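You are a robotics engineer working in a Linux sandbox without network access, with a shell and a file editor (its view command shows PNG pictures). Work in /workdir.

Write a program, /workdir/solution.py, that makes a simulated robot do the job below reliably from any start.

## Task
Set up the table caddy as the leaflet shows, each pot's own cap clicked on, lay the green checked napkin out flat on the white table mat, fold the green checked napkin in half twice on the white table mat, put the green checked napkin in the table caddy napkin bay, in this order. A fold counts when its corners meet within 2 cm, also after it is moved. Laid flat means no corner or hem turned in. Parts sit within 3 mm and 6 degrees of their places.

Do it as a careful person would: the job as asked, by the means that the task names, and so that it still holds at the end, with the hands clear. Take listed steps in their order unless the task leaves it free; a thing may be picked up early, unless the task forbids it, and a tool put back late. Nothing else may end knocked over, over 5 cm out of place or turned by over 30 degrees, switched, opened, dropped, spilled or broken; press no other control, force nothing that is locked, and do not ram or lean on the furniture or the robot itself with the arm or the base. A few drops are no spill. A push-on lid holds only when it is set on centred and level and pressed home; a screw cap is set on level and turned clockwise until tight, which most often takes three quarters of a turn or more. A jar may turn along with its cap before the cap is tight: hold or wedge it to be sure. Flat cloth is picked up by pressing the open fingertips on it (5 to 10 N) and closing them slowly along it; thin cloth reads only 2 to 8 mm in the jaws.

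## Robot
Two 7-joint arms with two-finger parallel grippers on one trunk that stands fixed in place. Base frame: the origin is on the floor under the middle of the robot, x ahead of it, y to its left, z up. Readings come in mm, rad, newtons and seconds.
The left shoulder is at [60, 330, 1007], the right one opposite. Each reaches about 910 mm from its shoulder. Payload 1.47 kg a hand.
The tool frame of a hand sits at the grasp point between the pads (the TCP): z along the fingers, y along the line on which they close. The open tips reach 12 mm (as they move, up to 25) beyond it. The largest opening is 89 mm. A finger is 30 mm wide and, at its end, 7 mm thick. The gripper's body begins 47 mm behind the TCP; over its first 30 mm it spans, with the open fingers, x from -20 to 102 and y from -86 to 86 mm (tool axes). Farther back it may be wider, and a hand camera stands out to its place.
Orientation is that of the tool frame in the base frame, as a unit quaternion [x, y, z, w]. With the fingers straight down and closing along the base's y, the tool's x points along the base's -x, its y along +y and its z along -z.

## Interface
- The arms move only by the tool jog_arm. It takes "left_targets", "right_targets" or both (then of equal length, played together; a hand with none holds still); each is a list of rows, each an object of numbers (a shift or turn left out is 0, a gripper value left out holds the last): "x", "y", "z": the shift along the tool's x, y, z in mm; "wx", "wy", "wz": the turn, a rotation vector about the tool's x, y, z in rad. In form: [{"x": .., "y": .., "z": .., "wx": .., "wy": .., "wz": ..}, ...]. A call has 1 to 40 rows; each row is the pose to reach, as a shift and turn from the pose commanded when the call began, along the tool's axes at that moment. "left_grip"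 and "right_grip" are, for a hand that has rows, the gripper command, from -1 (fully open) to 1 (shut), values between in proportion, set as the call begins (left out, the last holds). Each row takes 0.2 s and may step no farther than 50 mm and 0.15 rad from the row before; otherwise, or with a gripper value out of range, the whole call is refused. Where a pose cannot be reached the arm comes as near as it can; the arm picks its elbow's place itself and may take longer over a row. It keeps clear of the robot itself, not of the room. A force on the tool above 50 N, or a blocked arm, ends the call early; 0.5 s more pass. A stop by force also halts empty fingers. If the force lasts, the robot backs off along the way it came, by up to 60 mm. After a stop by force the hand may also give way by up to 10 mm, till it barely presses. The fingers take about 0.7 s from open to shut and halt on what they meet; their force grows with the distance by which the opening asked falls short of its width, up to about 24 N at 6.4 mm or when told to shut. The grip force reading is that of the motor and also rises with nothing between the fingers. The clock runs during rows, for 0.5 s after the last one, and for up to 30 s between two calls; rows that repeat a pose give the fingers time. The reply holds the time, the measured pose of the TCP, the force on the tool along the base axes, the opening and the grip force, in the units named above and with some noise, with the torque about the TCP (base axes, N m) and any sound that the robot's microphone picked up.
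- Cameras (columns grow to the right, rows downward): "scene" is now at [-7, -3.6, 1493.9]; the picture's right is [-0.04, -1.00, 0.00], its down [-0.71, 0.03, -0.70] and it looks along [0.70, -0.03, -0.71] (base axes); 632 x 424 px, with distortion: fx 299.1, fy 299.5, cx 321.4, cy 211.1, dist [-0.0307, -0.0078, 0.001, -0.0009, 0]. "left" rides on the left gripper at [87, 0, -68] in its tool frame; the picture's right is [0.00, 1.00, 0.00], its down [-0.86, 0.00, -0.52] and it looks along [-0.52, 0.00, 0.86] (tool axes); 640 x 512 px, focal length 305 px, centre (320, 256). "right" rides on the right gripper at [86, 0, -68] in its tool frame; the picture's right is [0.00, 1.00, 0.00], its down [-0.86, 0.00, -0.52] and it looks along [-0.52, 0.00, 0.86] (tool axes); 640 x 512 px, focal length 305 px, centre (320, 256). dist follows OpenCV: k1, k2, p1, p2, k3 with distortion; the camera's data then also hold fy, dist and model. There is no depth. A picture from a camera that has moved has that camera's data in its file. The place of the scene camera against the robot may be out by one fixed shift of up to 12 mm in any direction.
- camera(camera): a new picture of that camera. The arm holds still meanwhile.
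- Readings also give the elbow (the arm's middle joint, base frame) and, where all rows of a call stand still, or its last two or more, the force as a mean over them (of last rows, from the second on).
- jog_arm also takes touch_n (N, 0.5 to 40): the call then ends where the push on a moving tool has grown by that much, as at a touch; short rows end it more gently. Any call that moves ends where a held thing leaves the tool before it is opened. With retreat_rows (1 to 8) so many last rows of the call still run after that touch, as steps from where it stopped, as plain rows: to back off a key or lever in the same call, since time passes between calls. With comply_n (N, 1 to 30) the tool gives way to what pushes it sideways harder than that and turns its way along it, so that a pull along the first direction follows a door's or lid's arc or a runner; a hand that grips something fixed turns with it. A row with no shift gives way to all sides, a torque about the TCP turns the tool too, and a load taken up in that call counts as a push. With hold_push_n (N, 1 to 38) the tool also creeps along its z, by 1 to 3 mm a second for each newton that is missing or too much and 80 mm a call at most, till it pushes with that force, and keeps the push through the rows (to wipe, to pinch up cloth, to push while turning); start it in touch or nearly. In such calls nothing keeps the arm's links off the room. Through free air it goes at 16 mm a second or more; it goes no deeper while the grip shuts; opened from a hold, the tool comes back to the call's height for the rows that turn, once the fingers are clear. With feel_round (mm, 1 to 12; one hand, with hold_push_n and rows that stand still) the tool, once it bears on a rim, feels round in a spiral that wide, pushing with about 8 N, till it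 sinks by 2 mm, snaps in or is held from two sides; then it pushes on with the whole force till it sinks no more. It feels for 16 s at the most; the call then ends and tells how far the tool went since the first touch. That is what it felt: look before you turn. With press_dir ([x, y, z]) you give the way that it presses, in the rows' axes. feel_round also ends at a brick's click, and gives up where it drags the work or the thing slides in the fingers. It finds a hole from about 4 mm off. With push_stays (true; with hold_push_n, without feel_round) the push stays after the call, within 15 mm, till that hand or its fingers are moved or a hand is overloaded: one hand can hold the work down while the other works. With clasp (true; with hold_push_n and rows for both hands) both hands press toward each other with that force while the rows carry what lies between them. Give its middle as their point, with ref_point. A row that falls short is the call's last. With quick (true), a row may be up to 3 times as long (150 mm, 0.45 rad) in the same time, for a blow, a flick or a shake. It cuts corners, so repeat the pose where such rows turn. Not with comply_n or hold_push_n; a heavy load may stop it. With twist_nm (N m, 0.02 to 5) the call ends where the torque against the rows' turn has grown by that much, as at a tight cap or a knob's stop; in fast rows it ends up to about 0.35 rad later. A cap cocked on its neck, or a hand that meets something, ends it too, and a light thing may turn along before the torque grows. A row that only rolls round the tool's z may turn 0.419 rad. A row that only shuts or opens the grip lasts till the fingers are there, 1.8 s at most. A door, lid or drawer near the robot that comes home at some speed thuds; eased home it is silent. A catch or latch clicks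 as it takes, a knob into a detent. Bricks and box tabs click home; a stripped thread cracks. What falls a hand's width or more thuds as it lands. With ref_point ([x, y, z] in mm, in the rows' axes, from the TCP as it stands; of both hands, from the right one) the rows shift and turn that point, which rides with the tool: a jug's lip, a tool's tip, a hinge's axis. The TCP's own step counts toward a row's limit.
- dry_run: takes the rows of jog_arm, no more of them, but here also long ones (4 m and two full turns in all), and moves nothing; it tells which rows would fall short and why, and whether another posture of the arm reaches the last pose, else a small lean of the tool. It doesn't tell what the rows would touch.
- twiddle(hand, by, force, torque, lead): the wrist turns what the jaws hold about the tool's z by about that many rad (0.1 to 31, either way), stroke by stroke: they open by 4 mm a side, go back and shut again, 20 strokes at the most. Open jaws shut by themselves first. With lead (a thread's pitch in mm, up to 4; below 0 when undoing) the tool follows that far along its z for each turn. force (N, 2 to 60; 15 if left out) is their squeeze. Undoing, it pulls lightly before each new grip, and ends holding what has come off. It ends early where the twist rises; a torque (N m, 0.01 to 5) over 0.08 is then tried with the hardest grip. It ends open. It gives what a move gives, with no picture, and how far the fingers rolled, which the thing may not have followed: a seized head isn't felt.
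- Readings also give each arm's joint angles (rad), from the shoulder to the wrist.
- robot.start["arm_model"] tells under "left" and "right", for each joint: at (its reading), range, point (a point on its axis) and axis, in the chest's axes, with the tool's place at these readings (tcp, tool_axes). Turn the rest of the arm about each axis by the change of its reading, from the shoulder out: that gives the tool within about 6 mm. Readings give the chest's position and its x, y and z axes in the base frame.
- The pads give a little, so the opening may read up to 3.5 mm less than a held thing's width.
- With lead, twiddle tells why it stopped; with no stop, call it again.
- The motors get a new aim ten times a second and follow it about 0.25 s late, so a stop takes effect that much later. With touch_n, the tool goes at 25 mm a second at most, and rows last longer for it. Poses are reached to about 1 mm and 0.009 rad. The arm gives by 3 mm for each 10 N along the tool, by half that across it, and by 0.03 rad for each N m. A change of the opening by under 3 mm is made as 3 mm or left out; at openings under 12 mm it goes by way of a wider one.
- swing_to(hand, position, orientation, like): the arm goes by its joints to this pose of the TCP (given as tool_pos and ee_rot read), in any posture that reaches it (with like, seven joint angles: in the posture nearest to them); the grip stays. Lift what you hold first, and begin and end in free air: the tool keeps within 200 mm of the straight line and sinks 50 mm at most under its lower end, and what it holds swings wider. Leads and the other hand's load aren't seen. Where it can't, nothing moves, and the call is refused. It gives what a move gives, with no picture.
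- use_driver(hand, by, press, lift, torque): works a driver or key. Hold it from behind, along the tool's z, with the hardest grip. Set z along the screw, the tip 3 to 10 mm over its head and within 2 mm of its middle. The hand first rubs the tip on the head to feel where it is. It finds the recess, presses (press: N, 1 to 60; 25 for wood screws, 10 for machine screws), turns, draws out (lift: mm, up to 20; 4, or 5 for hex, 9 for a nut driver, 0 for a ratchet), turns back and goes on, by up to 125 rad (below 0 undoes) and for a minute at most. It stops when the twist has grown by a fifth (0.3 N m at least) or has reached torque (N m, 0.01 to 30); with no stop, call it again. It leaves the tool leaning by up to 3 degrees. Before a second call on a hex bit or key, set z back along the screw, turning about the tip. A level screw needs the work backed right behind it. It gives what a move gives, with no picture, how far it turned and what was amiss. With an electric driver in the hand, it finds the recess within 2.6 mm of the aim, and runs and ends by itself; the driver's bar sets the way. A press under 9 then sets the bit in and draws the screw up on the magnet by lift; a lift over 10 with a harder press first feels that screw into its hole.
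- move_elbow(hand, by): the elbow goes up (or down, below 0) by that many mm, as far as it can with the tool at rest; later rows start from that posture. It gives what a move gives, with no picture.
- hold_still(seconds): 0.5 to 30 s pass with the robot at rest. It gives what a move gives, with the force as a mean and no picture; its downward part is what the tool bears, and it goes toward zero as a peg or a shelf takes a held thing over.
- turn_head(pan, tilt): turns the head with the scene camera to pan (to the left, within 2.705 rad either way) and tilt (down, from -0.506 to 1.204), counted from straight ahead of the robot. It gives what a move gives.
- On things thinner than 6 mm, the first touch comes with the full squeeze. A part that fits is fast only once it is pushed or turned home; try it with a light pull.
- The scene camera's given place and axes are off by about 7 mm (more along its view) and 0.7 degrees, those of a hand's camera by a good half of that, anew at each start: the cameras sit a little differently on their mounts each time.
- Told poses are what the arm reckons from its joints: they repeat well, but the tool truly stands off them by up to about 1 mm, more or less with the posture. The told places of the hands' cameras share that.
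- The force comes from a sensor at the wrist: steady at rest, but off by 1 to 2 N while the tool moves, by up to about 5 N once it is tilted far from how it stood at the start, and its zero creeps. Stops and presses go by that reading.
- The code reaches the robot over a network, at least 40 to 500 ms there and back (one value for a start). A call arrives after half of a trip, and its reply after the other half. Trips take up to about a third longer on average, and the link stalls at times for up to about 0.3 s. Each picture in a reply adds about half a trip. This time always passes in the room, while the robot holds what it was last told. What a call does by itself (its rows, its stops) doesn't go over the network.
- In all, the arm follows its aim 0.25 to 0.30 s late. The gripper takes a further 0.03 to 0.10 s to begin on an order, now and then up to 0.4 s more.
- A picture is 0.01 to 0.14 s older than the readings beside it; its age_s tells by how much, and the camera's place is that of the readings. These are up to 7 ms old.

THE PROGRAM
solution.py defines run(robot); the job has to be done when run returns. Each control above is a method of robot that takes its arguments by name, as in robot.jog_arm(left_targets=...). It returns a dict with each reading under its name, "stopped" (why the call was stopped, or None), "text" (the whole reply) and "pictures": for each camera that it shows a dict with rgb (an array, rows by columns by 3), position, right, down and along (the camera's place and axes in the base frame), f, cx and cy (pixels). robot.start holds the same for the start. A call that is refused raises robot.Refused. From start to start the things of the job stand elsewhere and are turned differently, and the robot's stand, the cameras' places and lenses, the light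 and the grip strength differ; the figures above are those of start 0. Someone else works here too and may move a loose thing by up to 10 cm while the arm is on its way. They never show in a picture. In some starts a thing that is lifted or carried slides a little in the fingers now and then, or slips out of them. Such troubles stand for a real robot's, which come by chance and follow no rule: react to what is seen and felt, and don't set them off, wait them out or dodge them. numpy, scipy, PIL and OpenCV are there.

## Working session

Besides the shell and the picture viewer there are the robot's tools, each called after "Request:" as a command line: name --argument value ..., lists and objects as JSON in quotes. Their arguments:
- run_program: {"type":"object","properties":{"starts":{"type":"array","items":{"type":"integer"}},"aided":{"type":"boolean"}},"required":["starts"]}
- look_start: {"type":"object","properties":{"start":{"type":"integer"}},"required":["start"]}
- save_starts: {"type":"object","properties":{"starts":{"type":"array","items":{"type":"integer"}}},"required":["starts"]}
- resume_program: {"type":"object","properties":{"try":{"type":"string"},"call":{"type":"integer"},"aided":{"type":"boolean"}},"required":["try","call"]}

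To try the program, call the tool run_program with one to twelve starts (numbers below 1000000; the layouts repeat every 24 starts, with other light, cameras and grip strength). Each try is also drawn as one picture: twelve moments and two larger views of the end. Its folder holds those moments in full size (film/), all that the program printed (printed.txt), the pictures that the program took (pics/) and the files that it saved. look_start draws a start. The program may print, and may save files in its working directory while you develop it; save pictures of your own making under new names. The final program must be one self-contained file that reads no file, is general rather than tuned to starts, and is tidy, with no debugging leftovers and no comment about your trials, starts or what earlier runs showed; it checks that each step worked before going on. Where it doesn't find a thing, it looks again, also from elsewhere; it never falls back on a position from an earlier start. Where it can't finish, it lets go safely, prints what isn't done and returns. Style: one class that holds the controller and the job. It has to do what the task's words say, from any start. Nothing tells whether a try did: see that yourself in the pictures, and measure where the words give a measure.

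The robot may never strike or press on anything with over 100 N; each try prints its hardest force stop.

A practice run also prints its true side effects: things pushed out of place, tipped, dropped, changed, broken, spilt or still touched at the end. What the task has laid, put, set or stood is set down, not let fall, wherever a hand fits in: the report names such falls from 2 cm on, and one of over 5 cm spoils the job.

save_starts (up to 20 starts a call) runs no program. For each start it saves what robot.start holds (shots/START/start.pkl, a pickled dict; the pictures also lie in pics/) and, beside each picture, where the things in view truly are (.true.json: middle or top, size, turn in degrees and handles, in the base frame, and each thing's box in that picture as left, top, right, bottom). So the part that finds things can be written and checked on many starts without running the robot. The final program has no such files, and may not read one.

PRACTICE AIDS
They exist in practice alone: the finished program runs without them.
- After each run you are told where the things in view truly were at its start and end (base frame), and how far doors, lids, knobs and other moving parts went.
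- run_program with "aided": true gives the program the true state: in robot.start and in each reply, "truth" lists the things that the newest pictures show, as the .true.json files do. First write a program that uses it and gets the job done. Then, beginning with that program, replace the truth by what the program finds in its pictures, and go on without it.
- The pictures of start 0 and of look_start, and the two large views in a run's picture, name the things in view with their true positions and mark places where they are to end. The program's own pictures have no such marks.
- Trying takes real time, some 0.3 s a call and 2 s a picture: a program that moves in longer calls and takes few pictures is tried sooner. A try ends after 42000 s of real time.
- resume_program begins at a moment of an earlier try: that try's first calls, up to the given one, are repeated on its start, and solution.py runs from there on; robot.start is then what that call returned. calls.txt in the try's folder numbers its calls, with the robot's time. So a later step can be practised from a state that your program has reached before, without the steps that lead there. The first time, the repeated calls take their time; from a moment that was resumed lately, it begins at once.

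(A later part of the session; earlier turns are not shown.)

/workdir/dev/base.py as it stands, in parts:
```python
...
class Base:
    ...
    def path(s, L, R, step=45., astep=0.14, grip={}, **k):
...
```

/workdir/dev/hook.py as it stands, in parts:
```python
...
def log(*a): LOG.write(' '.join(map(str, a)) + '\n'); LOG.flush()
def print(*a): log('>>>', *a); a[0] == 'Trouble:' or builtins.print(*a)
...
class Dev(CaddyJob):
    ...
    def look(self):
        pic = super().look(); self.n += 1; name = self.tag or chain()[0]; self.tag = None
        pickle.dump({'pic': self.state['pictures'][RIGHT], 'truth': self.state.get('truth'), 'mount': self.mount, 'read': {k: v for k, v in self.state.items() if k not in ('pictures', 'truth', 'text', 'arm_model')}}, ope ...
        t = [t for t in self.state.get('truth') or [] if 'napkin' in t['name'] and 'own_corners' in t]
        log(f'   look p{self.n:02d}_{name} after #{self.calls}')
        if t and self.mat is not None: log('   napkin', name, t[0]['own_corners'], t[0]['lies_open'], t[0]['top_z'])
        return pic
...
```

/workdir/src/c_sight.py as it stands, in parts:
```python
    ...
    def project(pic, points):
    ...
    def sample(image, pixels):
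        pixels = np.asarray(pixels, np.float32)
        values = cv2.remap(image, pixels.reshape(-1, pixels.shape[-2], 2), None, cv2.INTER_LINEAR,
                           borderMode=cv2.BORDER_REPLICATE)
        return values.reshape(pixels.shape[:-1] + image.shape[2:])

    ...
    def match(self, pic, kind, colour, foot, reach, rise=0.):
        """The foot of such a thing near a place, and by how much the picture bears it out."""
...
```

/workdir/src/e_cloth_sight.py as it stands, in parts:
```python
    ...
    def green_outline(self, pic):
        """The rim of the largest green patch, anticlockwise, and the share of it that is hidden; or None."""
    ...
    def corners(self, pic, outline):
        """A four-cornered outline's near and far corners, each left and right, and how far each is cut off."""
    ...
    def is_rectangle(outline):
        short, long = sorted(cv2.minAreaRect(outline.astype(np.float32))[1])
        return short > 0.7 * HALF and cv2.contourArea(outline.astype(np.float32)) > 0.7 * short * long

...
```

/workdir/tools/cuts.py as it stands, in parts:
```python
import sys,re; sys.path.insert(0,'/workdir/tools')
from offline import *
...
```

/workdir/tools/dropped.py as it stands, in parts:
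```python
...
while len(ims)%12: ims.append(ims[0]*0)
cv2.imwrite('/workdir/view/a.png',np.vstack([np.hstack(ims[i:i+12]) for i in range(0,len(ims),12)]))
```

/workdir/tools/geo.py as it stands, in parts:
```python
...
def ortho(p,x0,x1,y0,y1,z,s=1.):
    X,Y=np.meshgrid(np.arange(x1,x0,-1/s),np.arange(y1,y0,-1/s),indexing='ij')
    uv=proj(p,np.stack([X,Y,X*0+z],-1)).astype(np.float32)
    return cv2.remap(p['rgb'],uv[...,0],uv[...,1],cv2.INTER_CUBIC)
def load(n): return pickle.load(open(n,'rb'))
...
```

```bash
cd /workdir && for s in 107:158:180 108:278:300 111:152:175 115:173:197 116:346:370; do IFS=: read a b c <<< "$s"; echo "== $a"; awk -v b=$b -v c=$c '/^#/{n=substr($1,2)+0} n>=b && n<=c' runs/037_start$a/log.txt | grep "pinch\|hover\|napkin\|STRETCH" | cut -c1-170 | sed 's/\.0//g'; done; python3 - <<'EOF'
import sys,glob,pickle,cv2,numpy as np
sys.path.insert(0,'/workdir/tools')
from geo import *
ims=[]
for s,ps in ((106,(33,34)),(107,(30,31)),(108,(46,47)),(111,(29,30)),(115,(35,36)),(116,(53,54))):
  for p in ps:
    f=glob.glob(f'/workdir/runs/037_start{s}/p{p}_*.pkl')[0]; D=pickle.load(open(f,'rb'))
    box=(470,850,-150,330); sc=0.8
    c=ortho(D['pic'],*box,743,sc)[:,:,::-1].copy()
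    for t in D.get('truth') or []:
        for i,q in enumerate(t.get('own_corners',[])):
            uv=(int((box[3]-q[1])*sc),int((box[1]-q[0])*sc)); cv2.circle(c,uv,3,(0,0,255),-1); cv2.putText(c,str(i),uv,0,0.5,(0,0,255),1)
    cv2.putText(c,f'{s} p{p}',(4,16),0,0.55,(0,255,255),1); ims.append(c)
cv2.imwrite('/workdir/view/a.png',np.vstack([np.hstack(ims[i:i+4]) for i in range(0,len(ims),4)]))
EOF
```

```text
== 107
   napkin fold1 [[736, -67, 741], [738, -71, 741], [741, 263, 742], [739, 264, 741]] 0.49 749
   napkin look_down [[736, -67, 741], [738, -71, 741], [741, 263, 742], [739, 264, 741]] 0.49 749
#164 t=304 move<hover l[711,246,755,88,0,0] w=40 Fz=-0.4 e=270 r[703,-46,757,88,0,7] w=40 Fz=-0.4 e=-251
#167 t=307 shift<pinch l[713,246,743,88,0,0] w=2 Fz=7.4 e=269
#170 t=316 shift<pinch r[704,-45,745,88,0,7] w=5.2 Fz=7.5 e=-250
#171 t=317 shift<pinch l[713,246,768,88,0,0] w=2 Fz=-0.6 e=270 r[702,-46,763,88,0,7] w=4.8 Fz=-0.3 e=-252
   STRETCH 350 303
   napkin laid [[473, -101, 732], [490, -82, 664], [485, 242, 681], [726, 104, 742]] 0.46 770
#180 t=342 move<hover l[642,152,768,14,51,13] w=0 Fz=-0.3 e=171 r[551,-64,767,14,51,13] w=0 Fz=-2 e=-235
== 108
   napkin fold1 [[737, -66, 741], [738, -69, 744], [737, 265, 743], [736, 268, 741]] 0.5 748
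   napkin look_down [[737, -66, 741], [738, -69, 744], [737, 265, 743], [736, 268, 741]] 0.5 748
#284 t=603 move<hover l[708,245,758,91,0,0] w=40.4 Fz=-0.6 e=270 r[711,-46,758,91,0,12] w=39.6 Fz=-0.5 e=-266
#287 t=607 shift<pinch l[709,244,743,91,0,0] w=2.4 Fz=6.8 e=269
#290 t=612 shift<pinch r[713,-46,745,90,0,12] w=2 Fz=6.8 e=-266
#291 t=614 shift<pinch l[709,244,766,91,0,0] w=2.4 Fz=-0.6 e=270 r[711,-46,762,90,0,12] w=2 Fz=-0.5 e=-267
   STRETCH 350 306
   napkin laid [[723, 30, 741], [498, -76, 657], [491, 250, 658], [500, 270, 740]] 0.46 769
#300 t=637 move<hover l[577,226,768,14,55,13] w=0 Fz=-1.6 e=252 r[673,36,766,14,54,13] w=0 Fz=-1 e=-73
== 111
   napkin fold1 [[736, -68, 741], [741, -71, 748], [743, 262, 745], [740, 264, 741]] 0.5 751
   napkin look_down [[736, -68, 741], [741, -71, 748], [743, 262, 745], [740, 264, 741]] 0.5 751
#158 t=340 move<hover l[712,249,755,84,0,0] w=40 Fz=0.3 e=271 r[688,-21,755,85,0,4] w=39.7 Fz=0.1 e=-230
#161 t=349 shift<pinch l[715,249,743,84,0,0] w=2.9 Fz=6.4 e=271
#164 t=353 shift<pinch r[690,-20,743,85,1,4] w=1.9 Fz=6.5 e=-229
#165 t=355 shift<pinch l[715,248,767,84,0,0] w=2.9 Fz=0 e=272 r[688,-21,762,85,1,4] w=1.9 Fz=-0.4 e=-231
   STRETCH 350 285
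   napkin laid [[714, 17, 741], [498, -99, 651], [485, 229, 643], [523, 262, 741]] 0.45 776
#174 t=379 move<hover l[568,188,766,14,48,12] w=0 Fz=0.2 e=250 r[671,25,766,14,48,12] w=0 Fz=0.2 e=-108
== 115
   napkin fold1 [[738, -67, 741], [740, -71, 747], [742, 265, 741], [739, 265, 741]] 0.5 747
   napkin look_down [[738, -67, 741], [740, -71, 747], [742, 265, 741], [739, 265, 741]] 0.5 747
#179 t=366 move<hover l[711,247,755,88,0,0] w=40 Fz=0.2 e=271 r[697,-23,757,87,0,9] w=40 Fz=0.4 e=-246
#182 t=371 shift<pinch l[712,246,743,88,0,0] w=2 Fz=7.3 e=271
#185 t=376 shift<pinch r[698,-22,744,87,1,9] w=2 Fz=6.7 e=-245
#186 t=377 shift<pinch l[713,246,767,88,0,0] w=2 Fz=0.5 e=272 r[697,-24,764,87,0,9] w=2 Fz=0.3 e=-247
   STRETCH 350 281
   napkin laid [[749, -113, 741], [500, -92, 658], [491, 236, 675], [772, 218, 741]] 0.8 757
#195 t=399 move<hover l[737,194,768,14,47,12] w=0 Fz=0.5 e=137 r[720,-70,765,14,46,12] w=0 Fz=0 e=-183
== 116
   napkin fold1 [[742, 257, 741], [729, 250, 741], [710, -83, 741], [714, -47, 742]] 0.48 771
>>> Trouble: the napkin does not lie as it should
   napkin look_down [[742, 257, 741], [729, 250, 741], [710, -83, 741], [714, -47, 742]] 0.48 771
#352 t=773 move<hover l[714,243,755,85,0,0] w=40 Fz=0.1 e=271 r[691,-32,756,85,0,3] w=39.7 Fz=0 e=-238
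#355 t=782 shift<pinch l[715,243,742,85,0,0] w=2.4 Fz=6.8 e=270
#358 t=791 shift<pinch r[693,-31,744,85,1,4] w=2.4 Fz=6.6 e=-237
#359 t=792 shift<pinch l[715,243,766,85,0,0] w=2.4 Fz=0.1 e=271 r[691,-32,763,85,0,4] w=2.4 Fz=0.5 e=-239
   STRETCH 350 300
   napkin laid [[486, 239, 679], [769, 196, 741], [725, -116, 741], [489, -78, 642]] 0.75 754
#368 t=816 move<hover l[737,165,768,14,52,12] w=0 Fz=0.3 e=101 r[713,-63,766,14,51,13] w=0 Fz=0.4 e=-159
```

View /workdir/view/a.png

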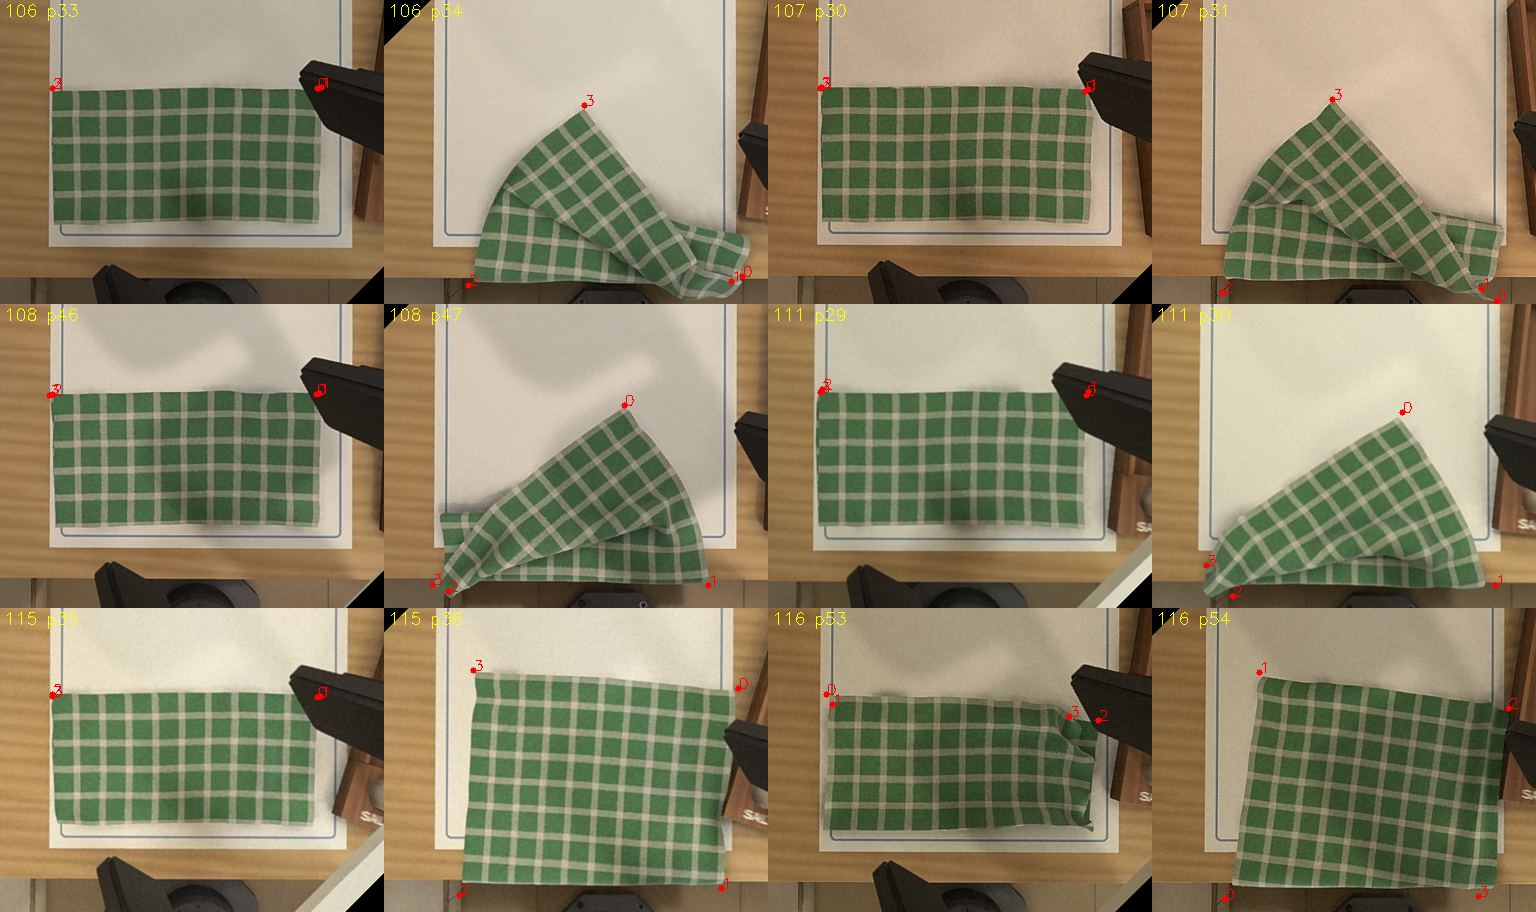

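```bash
cd /workdir && cat tools/d01.py; python3 tools/d01.py 31 32 36 37; python3 tools/multi.py 37_105_113_107_112_111 6 1.0 470,860,-80,190 edge2 fold2
```

```text
import sys,glob,re,ast,numpy as np
for run in sys.argv[1:]:
  for d in sorted(glob.glob(f'/workdir/runs/{int(run):03d}_*'),key=lambda d:int(re.findall(r'\d+',d)[-1])):
    K={}; W=None
    for l in open(d+'/log.txt'):
        m=re.match(r'\s+napkin (\S+) (\[\[.*\]\]) (\S+) (\S+)',l)
        if m and 'fold2' not in K: K[m[1]]=np.array(ast.literal_eval(m[2]))
        m=re.match(r'#\d+ t=\d+ shift<scoop l\[(.*?)\] w=(\S+) .* r\[(.*?)\] w=(\S+)',l)
        if m and W is None: W=(m[2],m[4])
    if 'fold2' not in K or 'edge2' not in K: continue
    E=K['edge2']; near=np.argsort(E[:,0])[:2]; far=np.argsort(E[:,0])[2:]
    F=K['fold2']; near=near[np.argsort(E[near,2])]   # lower first
    a,b=near; f=lambda v:','.join(f'{x:3.0f}' for x in v)
    sp=np.linalg.norm(F[:,None]-F[None],axis=2).max()
    m=F[far].mean(0)
    print(f"{run}/{d.split('start')[-1]:>3} {a}{b} f1 {f((K['fold1'][b]-K['fold1'][a]))} trn {f(K['turned'][b]-K['turned'][a])} edge lo {f(E[a]-[505,E[far,1].mean(),740])} hi {f(E[b]-[505,E[far,1].mean(),740])} | lo {f(F[a]-m)} hi {f(F[b]-m)} far {f((F[far[0]]-F[far[1]])[:2])} mv {f((m-E[far].mean(0))[:2])} = {sp:.0f} {W[0]} {W[1]}")
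31/ 60 10 f1  -3,  7, -2 trn   9,  3, -2 edge lo -19,-17,  0 hi -10,-14,  0 | lo  22,  7,  0 hi   6,  6,  2 far  -3, -2 mv   0, -1 = 24 1.9 1.9
31/ 61 10 f1  -5,  2, -2 trn   3,  3, -2 edge lo -21, -6, -6 hi -17, -3, -6 | lo   4,  1,  0 hi  -2,  5,  2 far  -2,  2 mv   0, -1 = 7 2.1 2.1
31/ 64 01 f1   5, -7,  2 trn  -8, -6,  2 edge lo -14,  0, -5 hi -22, -6, -4 | lo  -6,  4,  2 hi   6, -0,  2 far  -1, -1 mv   0, -1 = 14 10.0 2.0
31/ 65 10 f1  -7,  5,  0 trn   7,  4,  0 edge lo -20, -8, -5 hi -14, -4, -4 | lo  16, -4,  0 hi  -6, -2,  2 far  -4, -1 mv  -0,  0 = 22 10.9 1.9
31/ 66 01 f1   1, -3,  7 trn  -3, -1,  6 edge lo -13,  2, -7 hi -18,  0, -3 | lo  -4, -5,  2 hi  -0, -4,  1 far  -1, -2 mv   0, -0 = 8 1.9 1.9
31/ 68 10 f1   0,  6,  0 trn   5,  0,  0 edge lo -16, -8, -5 hi -11, -8, -3 | lo  16,  8,  4 hi   2, -0,  2 far  -4, -3 mv  -1,  0 = 20 2.0 2.0
31/ 70 01 f1   2, -3,  6 trn  -6,  0,  6 edge lo -14, -0, -5 hi -20, -0, -2 | lo  -4,  4,  3 hi   0,  4,  1 far  -1, -2 mv  -2, -2 = 7 2.2 2.2
31/ 71 10 f1   0,  3, -1 trn   3, -1,  0 edge lo -18, -6,-10 hi -15, -6, -9 | lo   8, -2,  3 hi  -2, -6,  2 far  -3, -1 mv  13,  4 = 12 1.9 1.9
32/ 72 01 f1   1, -5,  1 trn  -6, -1,  1 edge lo -10,  0,  0 hi -16, -1,  2 | lo -12,  2,  3 hi   4,  5,  0 far  -2, -2 mv   4,  1 = 17 2.1 2.1
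32/ 74 01 f1   5, -5,  1 trn  -4, -4,  0 edge lo -16, -1, -8 hi -22, -6, -5 | lo  -5,  4,  2 hi   6,  6,  1 far   0, -3 mv  -2, -2 = 11 10.3 1.9
32/ 75 01 f1   1, -4,  5 trn  -5, -1,  5 edge lo -13, -2, -4 hi -18, -2, -2 | lo  -5,  2,  2 hi  -2,  4,  2 far  -2, -1 mv  -3, -2 = 7 1.9 1.9
32/ 76 01 f1   4,  2,  3 trn   2, -4,  3 edge lo -21, 10,-11 hi -22,  6, -4 | lo  -2,  4,  2 hi  -2,  2,  2 far  -5,  3 mv  -4, -3 = 7 2.0 2.0
32/ 77 01 f1   6, -3,  2 trn  -3, -6,  2 edge lo -18,  9, -6 hi -21,  3, -4 | lo  -8,  2,  2 hi  -6, -0,  2 far  -1,  3 mv  -1, -0 = 9 2.0 2.0
32/ 78 01 f1   3, -6,  4 trn  -6, -2,  4 edge lo -14,-15, -4 hi -19,-16, -3 | lo   2, 10,  3 hi  14, 16,  0 far  -2, -1 mv  -4, -2 = 22 2.3 2.0
32/ 80 01 f1   8, -1,  1 trn   0, -8,  1 edge lo -16, -4, -9 hi -20,-12, -3 | lo   2,  3,  4 hi   7,  0,  0 far   0,  0 mv  10,  4 = 7 10.9 1.9
32/ 81 10 f1  -3,  5, -1 trn   6,  1, -2 edge lo -18, -4, -5 hi -13, -3, -4 | lo   5,  1,  0 hi  -9, -4,  2 far   0,  2 mv  -2, -2 = 15 1.9 1.9
32/ 82 10 f1  -3,  0, -1 trn   3,  1,  0 edge lo -17, -7, -6 hi -14, -6, -6 | lo   6,  4,  2 hi   0, -2,  3 far  -1, -1 mv   1,  0 = 8 2.0 2.0
32/ 83 10 f1  -8,  0,  0 trn   5, -1,  0 edge lo -17,  2, -9 hi -14,  0, -8 | lo   2,  8,  4 hi  -4,  2,  3 far  -1,  1 mv   4,  0 = 10 2.1 2.1
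36/ 93 01 f1   3, -2,  4 trn  -1, -3,  4 edge lo -20,  3,-11 hi -24,  0, -8 | lo   4,  4,  2 hi   8,  0,  0 far  -1,  1 mv   0,  2 = 8 2.3 2.0
36/ 94 10 f1  -1,  7, -2 trn   9, -1, -2 edge lo -23, -6, -7 hi -16, -6, -6 | lo  14,  6,  0 hi   4,  4,  2 far  -3, -2 mv  -2, -2 = 17 2.0 2.0
36/ 95 01 f1   2, -4,  1 trn  -5, -2,  1 edge lo -17, -3, -7 hi -23, -4, -4 | lo  -8, -2,  2 hi   7,  2,  1 far  -2, -2 mv   0,  0 = 16 2.0 2.0
36/ 96 10 f1  -3,  7,  0 trn   7,  3,  0 edge lo -21, -7,-13 hi -17, -3,-10 | lo  12,  4,  4 hi  -4,  2,  3 far  -1, -3 mv  20,  4 = 16 10.8 2.0
36/ 97 01 f1   4, -4,  2 trn  -6, -1,  2 edge lo -18, -2,-11 hi -25, -3,-10 | lo   4,  6,  2 hi  10,  6,  0 far   0,  2 mv  -2, -1 = 12 12.3 2.1
36/ 98 01 f1  -3, -2, 11 trn  -3,  3, 11 edge lo -20, -1, -7 hi -24, -2, -4 | lo  -7, -1,  2 hi   9,  3,  1 far  -2, -2 mv  22,  6 = 17 12.8 1.9
36/ 99 01 f1   3,  1, 11 trn  -3, -1, 11 edge lo -16,  2, -8 hi -22,  2, 10 | lo  -4,  2,  4 hi   4,  6,  0 far  -3, -1 mv   2,  1 = 11 2.1 2.3
36/100 01 f1   0, -1,  3 trn  -4,  3,  3 edge lo -18, -6,-11 hi -25, -3, -5 | lo -61,  0,  9 hi -40,  2, 13 far  -2, -2 mv   9,  2 = 63 12.2 2.2
36/101 01 f1   2, -2,  7 trn  -4, -2,  7 edge lo -20,  4, -8 hi -26,  2, -5 | lo   2,  6,  2 hi   6,  4,  0 far  -1, -4 mv   2,  0 = 9 10.5 2.1
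36/102 01 f1   6,  0,  3 trn  -1, -7,  3 edge lo -19,  4, -8 hi -22, -2, -4 | lo   8, 14,  2 hi  10,  8, -0 far  -1,  1 mv  -4, -2 = 16 9.9 1.9
36/104 10 f1  -7,  1,  0 trn   0,  6,  0 edge lo -18,  8,-16 hi -17, 12,-16 | lo   4,  4,  8 hi   2, 14,  4 far  -1, -1 mv  -2, -3 = 15 2.1 2.4
37/105 01 f1   2,  3,  0 trn   9, -9,  1 edge lo -20,-18, -9 hi -14,-24, -3 | lo -36, 14, 10 hi -48, 20, 13 far  -9, -3 mv  -1, -0 = 58 10.5 1.6
37/106 21 f1  -1,  5, 10 trn   4,  3, 10 edge lo -22, -2,-17 hi -22, -2,-11 | lo   2,  4,  2 hi   8,  4,  0 far  -2,  3 mv   2, -2 = 9 2.0 2.0
37/107 10 f1  -1,  7,  0 trn   8,  1,  0 edge lo -19,-10,-13 hi -14,-10, -9 | lo  20, -5,  4 hi   5, -7,  3 far  -8, 16 mv  -1, -1 = 28 11.6 2.0
37/108 01 f1   2, -5,  3 trn  -6, -3,  3 edge lo -16, -2, -9 hi -24, -4, -4 | lo  -4,  6,  2 hi   7,  8,  0 far  -6, -1 mv  -2, -1 = 13 12.4 2.0
37/109 01 f1   4,  1,  0 trn  -2,  1,  0 edge lo -16, -4, -7 hi -18, -4, -6 | lo  -3,  6,  3 hi  -2, -2,  1 far  -2, -4 mv  -2, -2 = 9 2.0 2.0
37/111 21 f1   0, 14,  0 trn  12, -1, -1 edge lo -24, -4, -5 hi -12, -4, -5 | lo   8, -2,  0 hi  -8, -2,  6 far  -7, -1 mv  -0, -1 = 16 2.6 1.9
37/112 01 f1   4, -7,  6 trn -13, 10,  8 edge lo  -9,-11, -2 hi -23, -5,  3 | lo  -6, -4,  2 hi  10,  4, -0 far  -5, -3 mv   1, -0 = 18 1.9 1.9
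37/113 01 f1   4,  4,  0 trn   3, -2,  0 edge lo -20,  3,-13 hi -19,  2,-10 | lo -37, -8,  6 hi  20,  2,  2 far  -2, -3 mv  10,  2 = 58 2.1 2.4
37/114 01 f1   1, -3,  8 trn  -3,  0,  8 edge lo -16,  1, -5 hi -22,  1,  1 | lo  -8, -1,  5 hi   4, -2,  0 far  -3, -2 mv   0, -2 = 14 2.0 2.0
37/116 01 f1   2, -5,  5 trn  -5, -2,  5 edge lo -16,-10, -4 hi -22,-12, -2 | lo -10, -3,  2 hi  -2, -1,  2 far  -3, -2 mv  -2, -0 = 12 9.6 1.9
```

View /workdir/view/a.png

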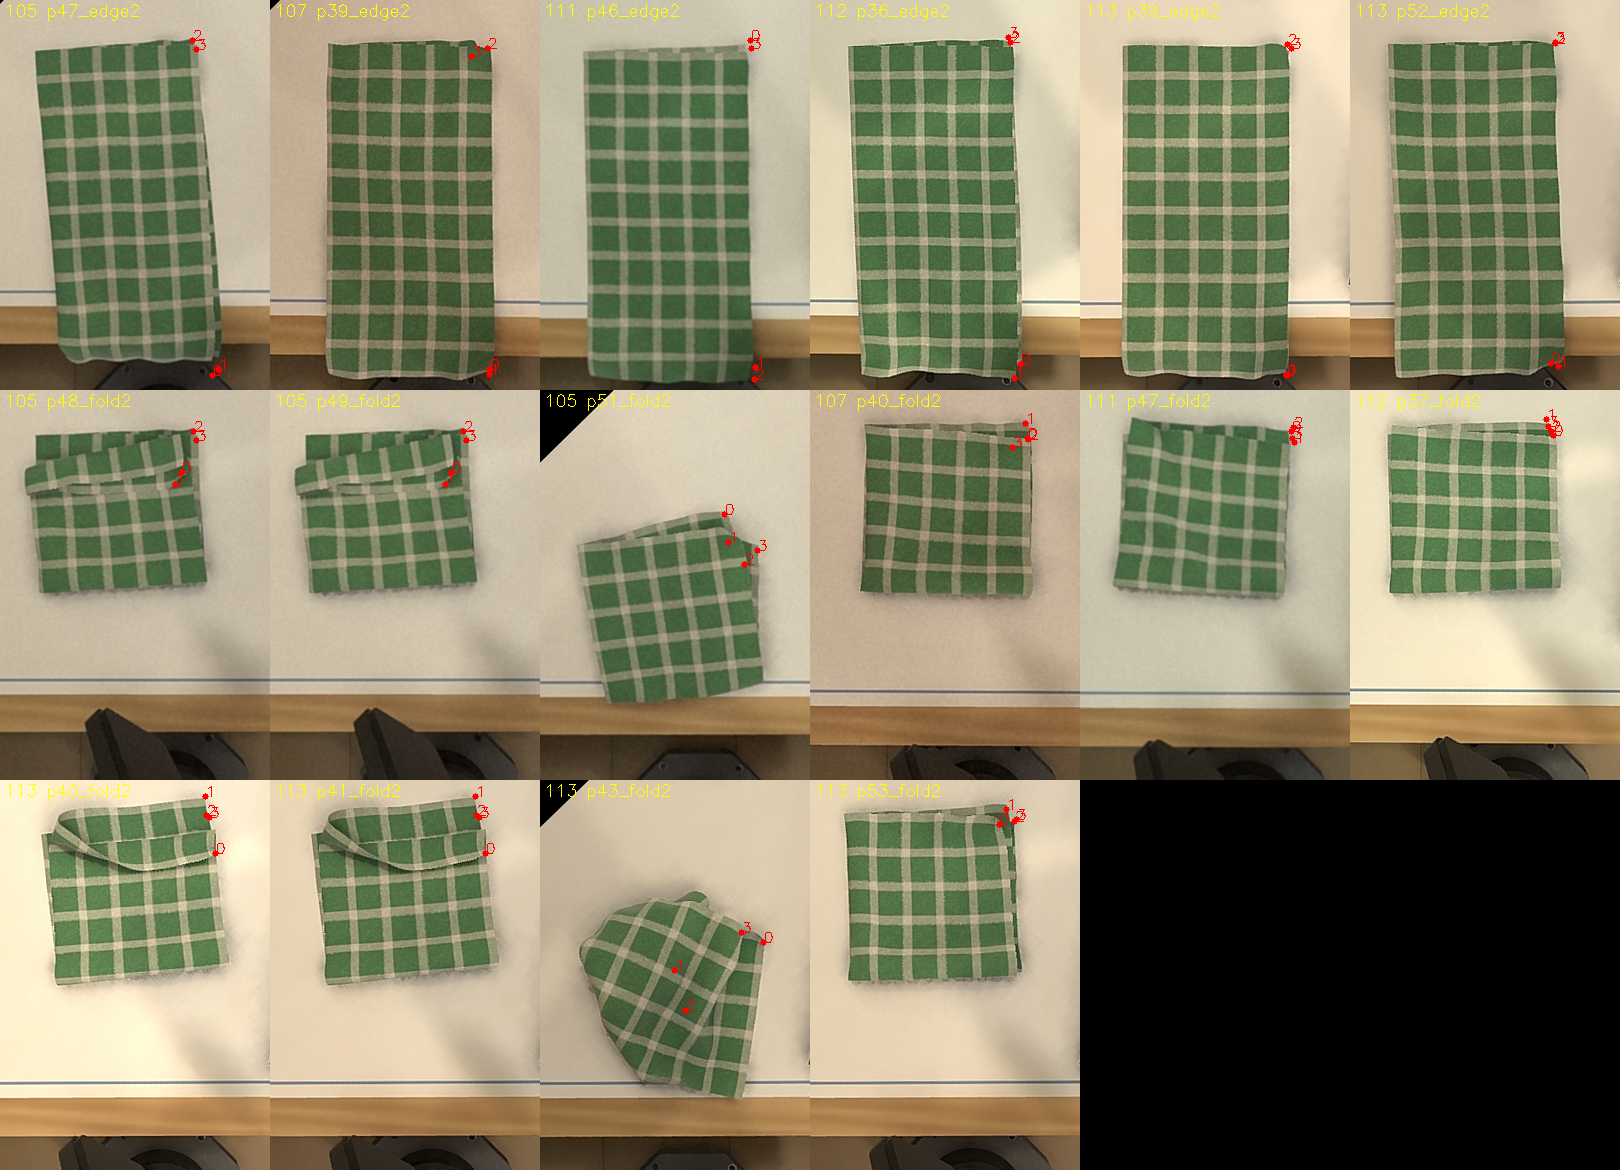

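```bash
cd /workdir && for d in runs/03[1267]_*; do awk -v d=${d#runs/} '/shift<scoop l/{s=$0} /move<fold_again/{if(!n++){print d, $4,$5,$6,$8,$9,$10} else if (n==2) {n=0}}' $d/log.txt; done | sed 's/_start/ /'; grep -n "TAB_FALL\b.*=\|HEM_OVERHANG.*=" old/src3[1-6]/a_head.py; grep -n -A3 "paths\[h\]\[-1\]" old/src31/g_napkin.py
```

```text
031 60 l[787,129,760,90,25,0] w=1.9 Fz=0.6 r[794,-3,759,-87,24,16] w=1.9 Fz=0.1
031 61 l[786,116,761,90,22,0] w=2.1 Fz=2.2 r[788,-11,760,-87,22,16] w=2.1 Fz=0.4
031 64 l[790,125,759,90,23,0] w=10.4 Fz=-0.5 r[787,-4,761,-87,23,16] w=2.0 Fz=-0.3
031 65 l[789,131,761,90,24,0] w=2.4 Fz=1.8 r[790,3,760,-87,23,16] w=1.9 Fz=0.9
031 66 l[792,104,760,90,22,0] w=1.9 Fz=0.4 r[791,-22,760,-87,21,16] w=1.9 Fz=0.2
031 68 l[789,120,759,90,25,0] w=2.0 Fz=0.1 r[796,-8,760,-86,24,17] w=2.0 Fz=-0.4
031 70 l[793,115,761,90,22,0] w=2.2 Fz=-0.3 r[789,-14,761,-86,21,17] w=2.2 Fz=0.8
031 71 l[788,113,761,90,22,0] w=1.9 Fz=1.0 r[790,-13,763,-87,22,16] w=1.9 Fz=1.1
032 72 l[794,113,761,90,23,0] w=2.1 Fz=-0.1 r[794,-12,759,-87,22,17] w=2.1 Fz=0.0
032 74 l[784,120,761,90,20,0] w=9.5 Fz=-0.5 r[782,-16,759,-87,19,16] w=1.9 Fz=0.1
032 75 l[789,118,761,90,23,0] w=1.9 Fz=-0.3 r[791,-7,760,-87,22,16] w=1.9 Fz=-0.4
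032 76 l[790,108,760,90,19,0] w=2.0 Fz=-1.0 r[781,-19,759,-87,19,16] w=2.0 Fz=-0.5
032 77 l[791,109,760,90,20,0] w=2.0 Fz=-0.1 r[783,-20,761,-87,20,16] w=2.0 Fz=0.1
032 78 l[783,129,759,90,23,0] w=2.3 Fz=0.3 r[788,2,761,-87,23,16] w=2.0 Fz=-1.7
032 80 l[782,123,761,90,22,0] w=10.9 Fz=0.2 r[786,-2,762,-87,22,17] w=2.4 Fz=2.5
032 81 l[791,113,760,90,22,0] w=1.9 Fz=-0.2 r[791,-14,762,-87,22,17] w=1.9 Fz=3.4
032 82 l[788,113,759,90,22,1] w=2.0 Fz=0.3 r[789,-12,761,-87,21,17] w=2.0 Fz=2.8
032 83 l[787,111,760,90,21,0] w=2.1 Fz=0.5 r[786,-16,761,-87,20,16] w=2.1 Fz=3.0
036 100 l[784,127,761,90,21,0] w=12.2 Fz=0.7 r[784,-8,760,-87,20,16] w=2.2 Fz=1.2
036 101 l[784,123,761,90,19,0] w=10.5 Fz=-0.2 r[781,-18,761,-87,19,16] w=2.1 Fz=0.8
036 102 l[784,119,760,90,21,0] w=9.9 Fz=-0.2 r[785,-8,761,-87,21,16] w=1.9 Fz=1.1
036 104 l[786,117,762,90,18,0] w=2.1 Fz=-0.5 r[778,-19,759,-87,17,16] w=2.4 Fz=0.4
036 93 l[780,115,760,90,20,0] w=2.3 Fz=-0.1 r[780,-13,760,-87,19,16] w=2.0 Fz=0.8
036 94 l[786,116,760,90,23,0] w=2.0 Fz=0.2 r[790,-8,760,-86,22,16] w=2.0 Fz=0.6
036 95 l[784,116,761,90,21,0] w=2.0 Fz=-0.3 r[784,-10,762,-87,21,17] w=2.0 Fz=0.4
036 96 l[781,119,759,90,21,0] w=10.8 Fz=-0.3 r[782,-10,759,-87,20,16] w=2.0 Fz=0.5
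036 97 l[782,118,761,90,20,0] w=12.3 Fz=0.1 r[781,-8,760,-87,20,16] w=2.1 Fz=0.2
036 98 l[782,110,759,90,20,0] w=12.8 Fz=-0.3 r[783,-14,760,-87,19,16] w=1.9 Fz=0.5
036 99 l[786,130,760,90,22,0] w=2.1 Fz=0.3 r[787,-6,762,-87,22,17] w=2.3 Fz=0.4
037 105 l[776,146,760,90,24,0] w=10.8 Fz=-0.1 r[787,10,762,-87,23,17] w=1.6 Fz=-0.2
037 106 l[782,115,761,90,20,0] w=2.0 Fz=0.6 r[784,-19,759,-87,19,17] w=2.0 Fz=1.3
037 107 l[783,126,761,90,22,0] w=11.6 Fz=-0.2 r[790,-13,760,-87,21,16] w=2.0 Fz=-0.5
037 108 l[782,120,761,90,21,0] w=12.4 Fz=-0.9 r[782,-7,760,-87,21,17] w=2.0 Fz=-0.1
037 109 l[788,108,760,90,22,0] w=2.0 Fz=0.2 r[789,-11,761,-87,22,16] w=2.0 Fz=-0.3
037 111 l[785,120,761,90,22,0] w=2.6 Fz=-0.2 r[786,-3,761,-87,22,16] w=1.9 Fz=0.1
037 112 l[788,124,761,90,25,0] w=1.9 Fz=-0.1 r[793,5,759,-86,24,16] w=1.9 Fz=-1.2
037 113 l[790,124,761,90,22,0] w=2.1 Fz=0.3 r[787,-3,762,-87,22,16] w=2.4 Fz=4.4
037 113 l[790,137,761,90,24,0] w=2.1 Fz=0.2 r[792,-1,760,-87,23,17] w=2.1 Fz=0.7
037 114 l[787,111,761,90,21,0] w=2.0 Fz=0.0 r[787,-11,762,-87,21,16] w=2.0 Fz=0.0
037 116 l[781,118,760,90,21,0] w=9.6 Fz=0.0 r[785,-7,761,-87,20,17] w=1.9 Fz=0.4
old/src31/a_head.py:42:TAB_FALL = 29.                   # how far beyond the fingertips such a hem comes to lie
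old/src35/a_head.py:42:TAB_FALL = 30.5                  # how far beyond the fingertips such a hem comes to lie
old/src36/a_head.py:37:HEM_OVERHANG, CREASE_OVERHANG, SCOOP_TILT, SCOOP_OPENING = 27., 23., 50, 52
old/src36/a_head.py:42:TAB_FALL = 29.5                  # how far beyond the fingertips such a hem comes to lie
191:        self.move({h: [moved(paths[h][-1], shift) for shift in ((8, 0, 10), (12, 0, 45), (-30, 0, 110))] for h in HANDS},
192-                  24, 20, None, wait=2)
193-        self.park(LEFT)
194-
```

```bash
cd /workdir && cat > tools/shear.py <<'EOF'
import sys,glob,re,ast,numpy as np
R=[]
for run in sys.argv[1:]:
  for d in sorted(glob.glob(f'/workdir/runs/{int(run):03d}_*'),key=lambda d:int(re.findall(r'\d+',d)[-1])):
    K={}; last=None
    for l in open(d+'/log.txt'):
        m=re.match(r'\s+napkin (\S+) (\[\[.*\]\]) (\S+) (\S+)',l)
        if m and m[1] not in K: K[m[1]]=np.array(ast.literal_eval(m[2]))[:,:2]
        if 'Trouble' in l and 'laid' in K: break
    if 'fold1' not in K: continue
    F,G,L=K['flat'],K['fold1'],K['laid']
    if not (F[0,0]<600 and F[0,1]<0 and F[1,1]<0): continue
    u=(F[1]-F[0]+F[2]-F[3])/2; v=(F[3]-F[0]+F[2]-F[1])/2
    sh=u@v/333; r=G[1]-G[0]; l=G[2]-G[3]
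    if abs(r).max()>15 or abs(l).max()>15: continue
    x=(K['turned'][1]-K['turned'][0]) if 'turned' in K else np.array([np.nan]*2)
    e=(K['edge2'][1]-K['edge2'][0]) if 'edge2' in K else x*np.nan
    f=(K['fold2'][1]-K['fold2'][0]) if 'fold2' in K else x*np.nan
    R.append([sh,u[1],v[0],F[1,1]-F[0,1],F[2,1]-F[3,1],r[1],l[1],r[0],l[0],x[0],e[0],f[0],f[1]])
    print(run,d.split('start')[-1],' '.join(f'{a:5.1f}' for a in R[-1]))
R=np.array(R); np.set_printoptions(precision=2,suppress=True,linewidth=200)
print('shear uy vx dyR dyL | f1yR f1yL f1xR f1xL | trn edge f2x f2y'); print(np.nanmean(R,0)); print(np.nanstd(R,0))
ok=~np.isnan(R).any(1)&(abs(R[:,-2])<30); print(np.corrcoef(R[ok].T)[[5,6,11]])
EOF
python3 tools/shear.py 28 29 31 32 36 37
```

```text
28 12 -12.3 -12.5   0.0 -10.0 -15.0  -5.0  -4.0   5.0   1.0  -4.0  -5.0   4.0  -1.0
28 13  -9.3  -9.0  -0.5  -8.0 -10.0  -6.0  -2.0   4.0   3.0  -7.0  -7.0   8.0   0.0
28 14  -6.9  -8.0   1.0  -5.0 -11.0  -3.0  -2.0   1.0   1.0  -3.0  -4.0  -1.0   3.0
28 15  -6.3  -9.0   2.5  -6.0 -12.0  -2.0  -2.0   0.0   1.0  -3.0  -5.0   8.0   9.0
28 19  -9.4  -8.0  -1.5  -8.0  -8.0  -6.0   0.0   6.0  -1.0  -7.0  -6.0  10.0  -1.0
28 20  -8.8 -10.5   1.5  -8.0 -13.0  -5.0  -3.0   2.0   4.0  -5.0  -5.0  11.0   3.0
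28 21  -6.8 -10.0   3.0  -8.0 -12.0  -2.0   0.0   6.0   1.0  -2.0  -3.0   1.0  -3.0
28 22  -3.4  -5.5   2.0  -5.0  -6.0   1.0   2.0   7.0   1.0   1.0  -3.0   6.0   2.0
29 48 -11.9  -7.0  -5.0  -5.0  -9.0  -8.0  -6.0   1.0   2.0  -9.0   nan   nan   nan
29 49  -9.3  -8.5  -1.0  -7.0 -10.0  -3.0  -2.0   7.0   3.0  -3.0   nan   nan   nan
29 50 -11.4  -9.0  -2.5  -9.0  -9.0  -9.0  -4.0   5.0   1.0  -9.0   nan   nan   nan
29 51 -11.9  -8.0  -4.0 -10.0  -6.0  -8.0  -5.0   3.0   3.0  -8.0  -8.0  12.0   4.0
29 53  -8.8 -12.0   3.0 -10.0 -14.0  -5.0  -2.0   4.0   1.0  -5.0   nan   nan   nan
29 55 -10.8 -11.0   0.0 -10.0 -12.0  -9.0  -3.0   3.0   3.0  -9.0  -8.0  19.0   0.0
29 56 -11.2 -11.5   0.0 -10.0 -13.0  -9.0  -7.0   2.0   2.0 -10.0   nan   nan   nan
29 57  -8.2 -12.0   3.5  -9.0 -15.0  -5.0  -3.0   5.0   1.0  -4.0   nan   nan   nan
29 59  -9.8 -11.5   1.5 -10.0 -13.0  -5.0  -3.0   3.0   2.0  -6.0  -7.0  14.0   5.0
31 60  -8.9  -7.5  -1.5  -8.0  -7.0  -7.0  -3.0   3.0   2.0  -9.0  -9.0  16.0   1.0
31 61  -4.4  -4.5   0.0  -4.0  -5.0  -2.0   3.0   5.0   1.0  -3.0  -4.0   6.0  -4.0
31 63  -4.0  -3.0  -1.0  -2.0  -4.0  -5.0  -2.0   0.0   3.0   nan   nan   nan   nan
31 64  -8.9  -9.0   0.0 -12.0  -6.0  -7.0   0.0   5.0   2.0  -8.0  -8.0  13.0  -4.0
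31 65 -11.3  -8.5  -3.0  -6.0 -11.0  -5.0  -5.0   7.0   2.0  -7.0  -6.0  22.0  -2.0
31 66  -6.0  -4.5  -1.5  -2.0  -7.0  -3.0   0.0   1.0   2.0  -3.0  -5.0   4.0   1.0
31 68  -7.4  -8.5   1.0  -7.0 -10.0  -6.0  -3.0   0.0   3.0  -5.0  -5.0  14.0   8.0
31 70  -3.9  -5.5   1.5  -3.0  -8.0  -3.0   0.0   2.0   2.0  -6.0  -6.0   5.0   0.0
31 71  -6.4  -5.0  -1.5  -2.0  -8.0  -3.0  -3.0   0.0   1.0  -3.0  -3.0  11.0   4.0
32 72  -5.5  -0.5  -5.0   0.0  -1.0  -5.0  -2.0   1.0   2.0  -6.0  -6.0  16.0   3.0
32 74  -7.9  -7.0  -1.0  -7.0  -7.0  -5.0  -1.0   5.0   3.0  -4.0  -6.0  11.0   2.0
32 75  -5.5  -3.0  -2.5  -1.0  -5.0  -4.0  -2.0   1.0   1.0  -5.0  -5.0   3.0   2.0
32 76  -2.0  -1.0  -1.0   0.0  -2.0   2.0   6.0   4.0   2.0   2.0  -1.0   0.0  -1.0
32 77  -5.1   1.5  -6.5   4.0  -1.0  -3.0   1.0   6.0   2.0  -3.0  -3.0   1.0  -2.0
32 78  -8.9  -9.5   0.5 -10.0  -9.0  -6.0  -3.0   3.0   0.0  -6.0  -5.0  12.0   5.0
32 80  -7.4  -3.0  -4.5  -1.0  -5.0  -1.0   0.0   8.0   0.0   0.0  -4.0   5.0  -3.0
32 81  -4.5  -3.0  -1.5  -2.0  -4.0  -5.0   0.0   3.0   1.0  -6.0  -5.0  14.0   5.0
32 82  -5.3 -12.0   6.5 -12.0 -12.0   0.0   0.0   3.0   0.0  -3.0  -3.0   6.0   5.0
32 83  -6.5  -1.0  -5.5   0.0  -2.0   0.0  -1.0   8.0  -1.0  -5.0  -3.0   7.0   5.0
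36 93  -4.0   1.5  -5.5   3.0   0.0  -2.0   1.0   3.0   1.0  -1.0  -4.0   4.0  -3.0
36 94  -6.5  -3.0  -3.5  -3.0  -3.0  -7.0  -2.0   1.0   2.0  -9.0  -7.0   9.0   2.0
36 95  -6.5  -3.0  -3.5  -1.0  -5.0  -4.0  -2.0   2.0   1.0  -5.0  -6.0  15.0   4.0
36 96  -8.5  -1.5  -7.0   0.0  -3.0  -7.0  -2.0   3.0   3.0  -7.0  -4.0  16.0   2.0
36 97  -5.5  -1.5  -4.0  -2.0  -1.0  -4.0   0.0   4.0   3.0  -6.0  -7.0   6.0   0.0
36 98  -3.4  -4.5   1.0   1.0 -10.0  -2.0  -3.0  -3.0   2.0  -3.0  -4.0  16.0   4.0
36 99  -4.0  -2.0  -2.0   1.0  -5.0   1.0  -1.0   3.0   1.0  -3.0  -6.0   9.0   4.0
36 100  -3.5  -1.0  -2.5   1.0  -3.0  -1.0  -1.0   0.0   1.0  -4.0  -7.0  21.0   2.0
36 101  -3.0  -4.0   1.0  -3.0  -5.0  -2.0  -1.0   2.0   3.0  -4.0  -6.0   5.0  -2.0
36 102  -5.0  -1.5  -3.5  -1.0  -2.0   0.0   1.0   6.0   1.0  -1.0  -3.0   2.0  -5.0
36 104  -5.5  -3.0  -2.5  -1.0  -5.0  -1.0   0.0   7.0   0.0   0.0  -1.0   3.0 -10.0
37 106  -5.9  -6.0   0.0  -6.0  -6.0  -5.0  -1.0   1.0   0.0   nan   nan   nan   nan
37 107  -5.0  -2.0  -3.0  -1.0  -3.0  -4.0  -1.0   2.0   2.0   nan   nan   nan   nan
37 108  -9.3 -10.0   0.5  -7.0 -13.0  -5.0  -5.0   2.0   2.0  -6.0  -8.0  11.0   2.0
37 111  -5.4  -3.5  -2.0  -1.0  -6.0  -3.0  -2.0   5.0   3.0   nan   nan   nan   nan
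37 112  -5.4  -5.0  -0.5  -4.0  -6.0  -7.0  -2.0   4.0   1.0 -13.0 -14.0  16.0   7.0
37 114  -3.9  -5.5   1.5  -3.0  -8.0  -3.0  -3.0   1.0   1.0  -3.0  -6.0  13.0  -1.0
37 115  -4.5  -0.5  -4.0   1.0  -2.0  -4.0   0.0   2.0   3.0   nan   nan   nan   nan
37 116  -6.9  -3.0  -4.0   1.0  -7.0  -5.0  -5.0   2.0   1.0  -5.0  -6.0   7.0   2.0
shear uy vx dyR dyL | f1yR f1yL f1xR f1xL | trn edge f2x f2y
[-6.87 -5.75 -1.21 -4.33 -7.18 -4.04 -1.64  3.2   1.6  -4.86 -5.39  9.34  1.23]
[2.61 3.81 2.71 4.14 3.99 2.61 2.22 2.35 1.09 2.95 2.25 5.7  3.67]
[[ 0.71  0.39  0.12  0.47  0.25  1.    0.61  0.17 -0.43  0.85  0.67 -0.53 -0.2 ]
 [ 0.64  0.44 -0.01  0.31  0.52  0.61  1.    0.36 -0.22  0.55  0.48 -0.53 -0.39]
 [-0.33 -0.18 -0.05 -0.19 -0.14 -0.53 -0.53 -0.28  0.24 -0.6  -0.56  1.    0.38]]
```

```bash
cd /workdir && cp -r src old/src37
cat > tools/stripes.py <<'EOF'
import sys,glob,numpy as np
sys.path.insert(0,'/workdir/tools'); import offline
from multiprocessing import Pool
def one(f):
    j=offline.job(); pic,t=offline.pic(j,f)
    if t is None: return
    o=j.green_outline(pic)
    if not o or not j.is_rectangle(o[0]): return
    rec=[]; old=j.has_stripe
    def spy(pic,hem,outward):
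        offsets=np.arange(-42,14.); points=hem[:,None]+offsets[:,None]*outward
        c=np.median(j.sample(pic['log'],j.project(pic,np.dstack([points,np.full(points.shape[:2],742)]))),axis=0)
        stripe,band,beyond=c[c[offsets<-5,0].argmax()],c[offsets==5][0],c[-1]
        prof=[np.abs(c[offsets==k][0]-stripe).max() for k in (3,4,5,6,7)]
        K=np.array(t['own_corners'])[:,:2]; d=np.sort((K-hem.mean(0))@outward)[-2:].mean()
        rec.append((np.abs(band-stripe).max(),np.abs(band-beyond).max(),d,outward[0],outward[1],*(band-stripe)))
        return old(pic,hem,outward)
    j.has_stripe=spy; j.corners(pic,o[0])
    return f,np.array(rec)
if __name__=='__main__':
    fs=[f for r in ('028','029','031','032','036','037') for k in ('flat','fold1','turned','edge2') for f in glob.glob(f'/workdir/runs/{r}_*/p*_{k}.pkl')]
    R=[r for r in Pool(6).map(one,fs) if r]
    import pickle; pickle.dump(R,open('/tmp/stripes.pkl','wb')); print(len(R))
EOF
nproc; time python3 tools/stripes.py
```

```text
2
303
real	0m22.076s
user	0m36.323s
sys	0m6.027s
```

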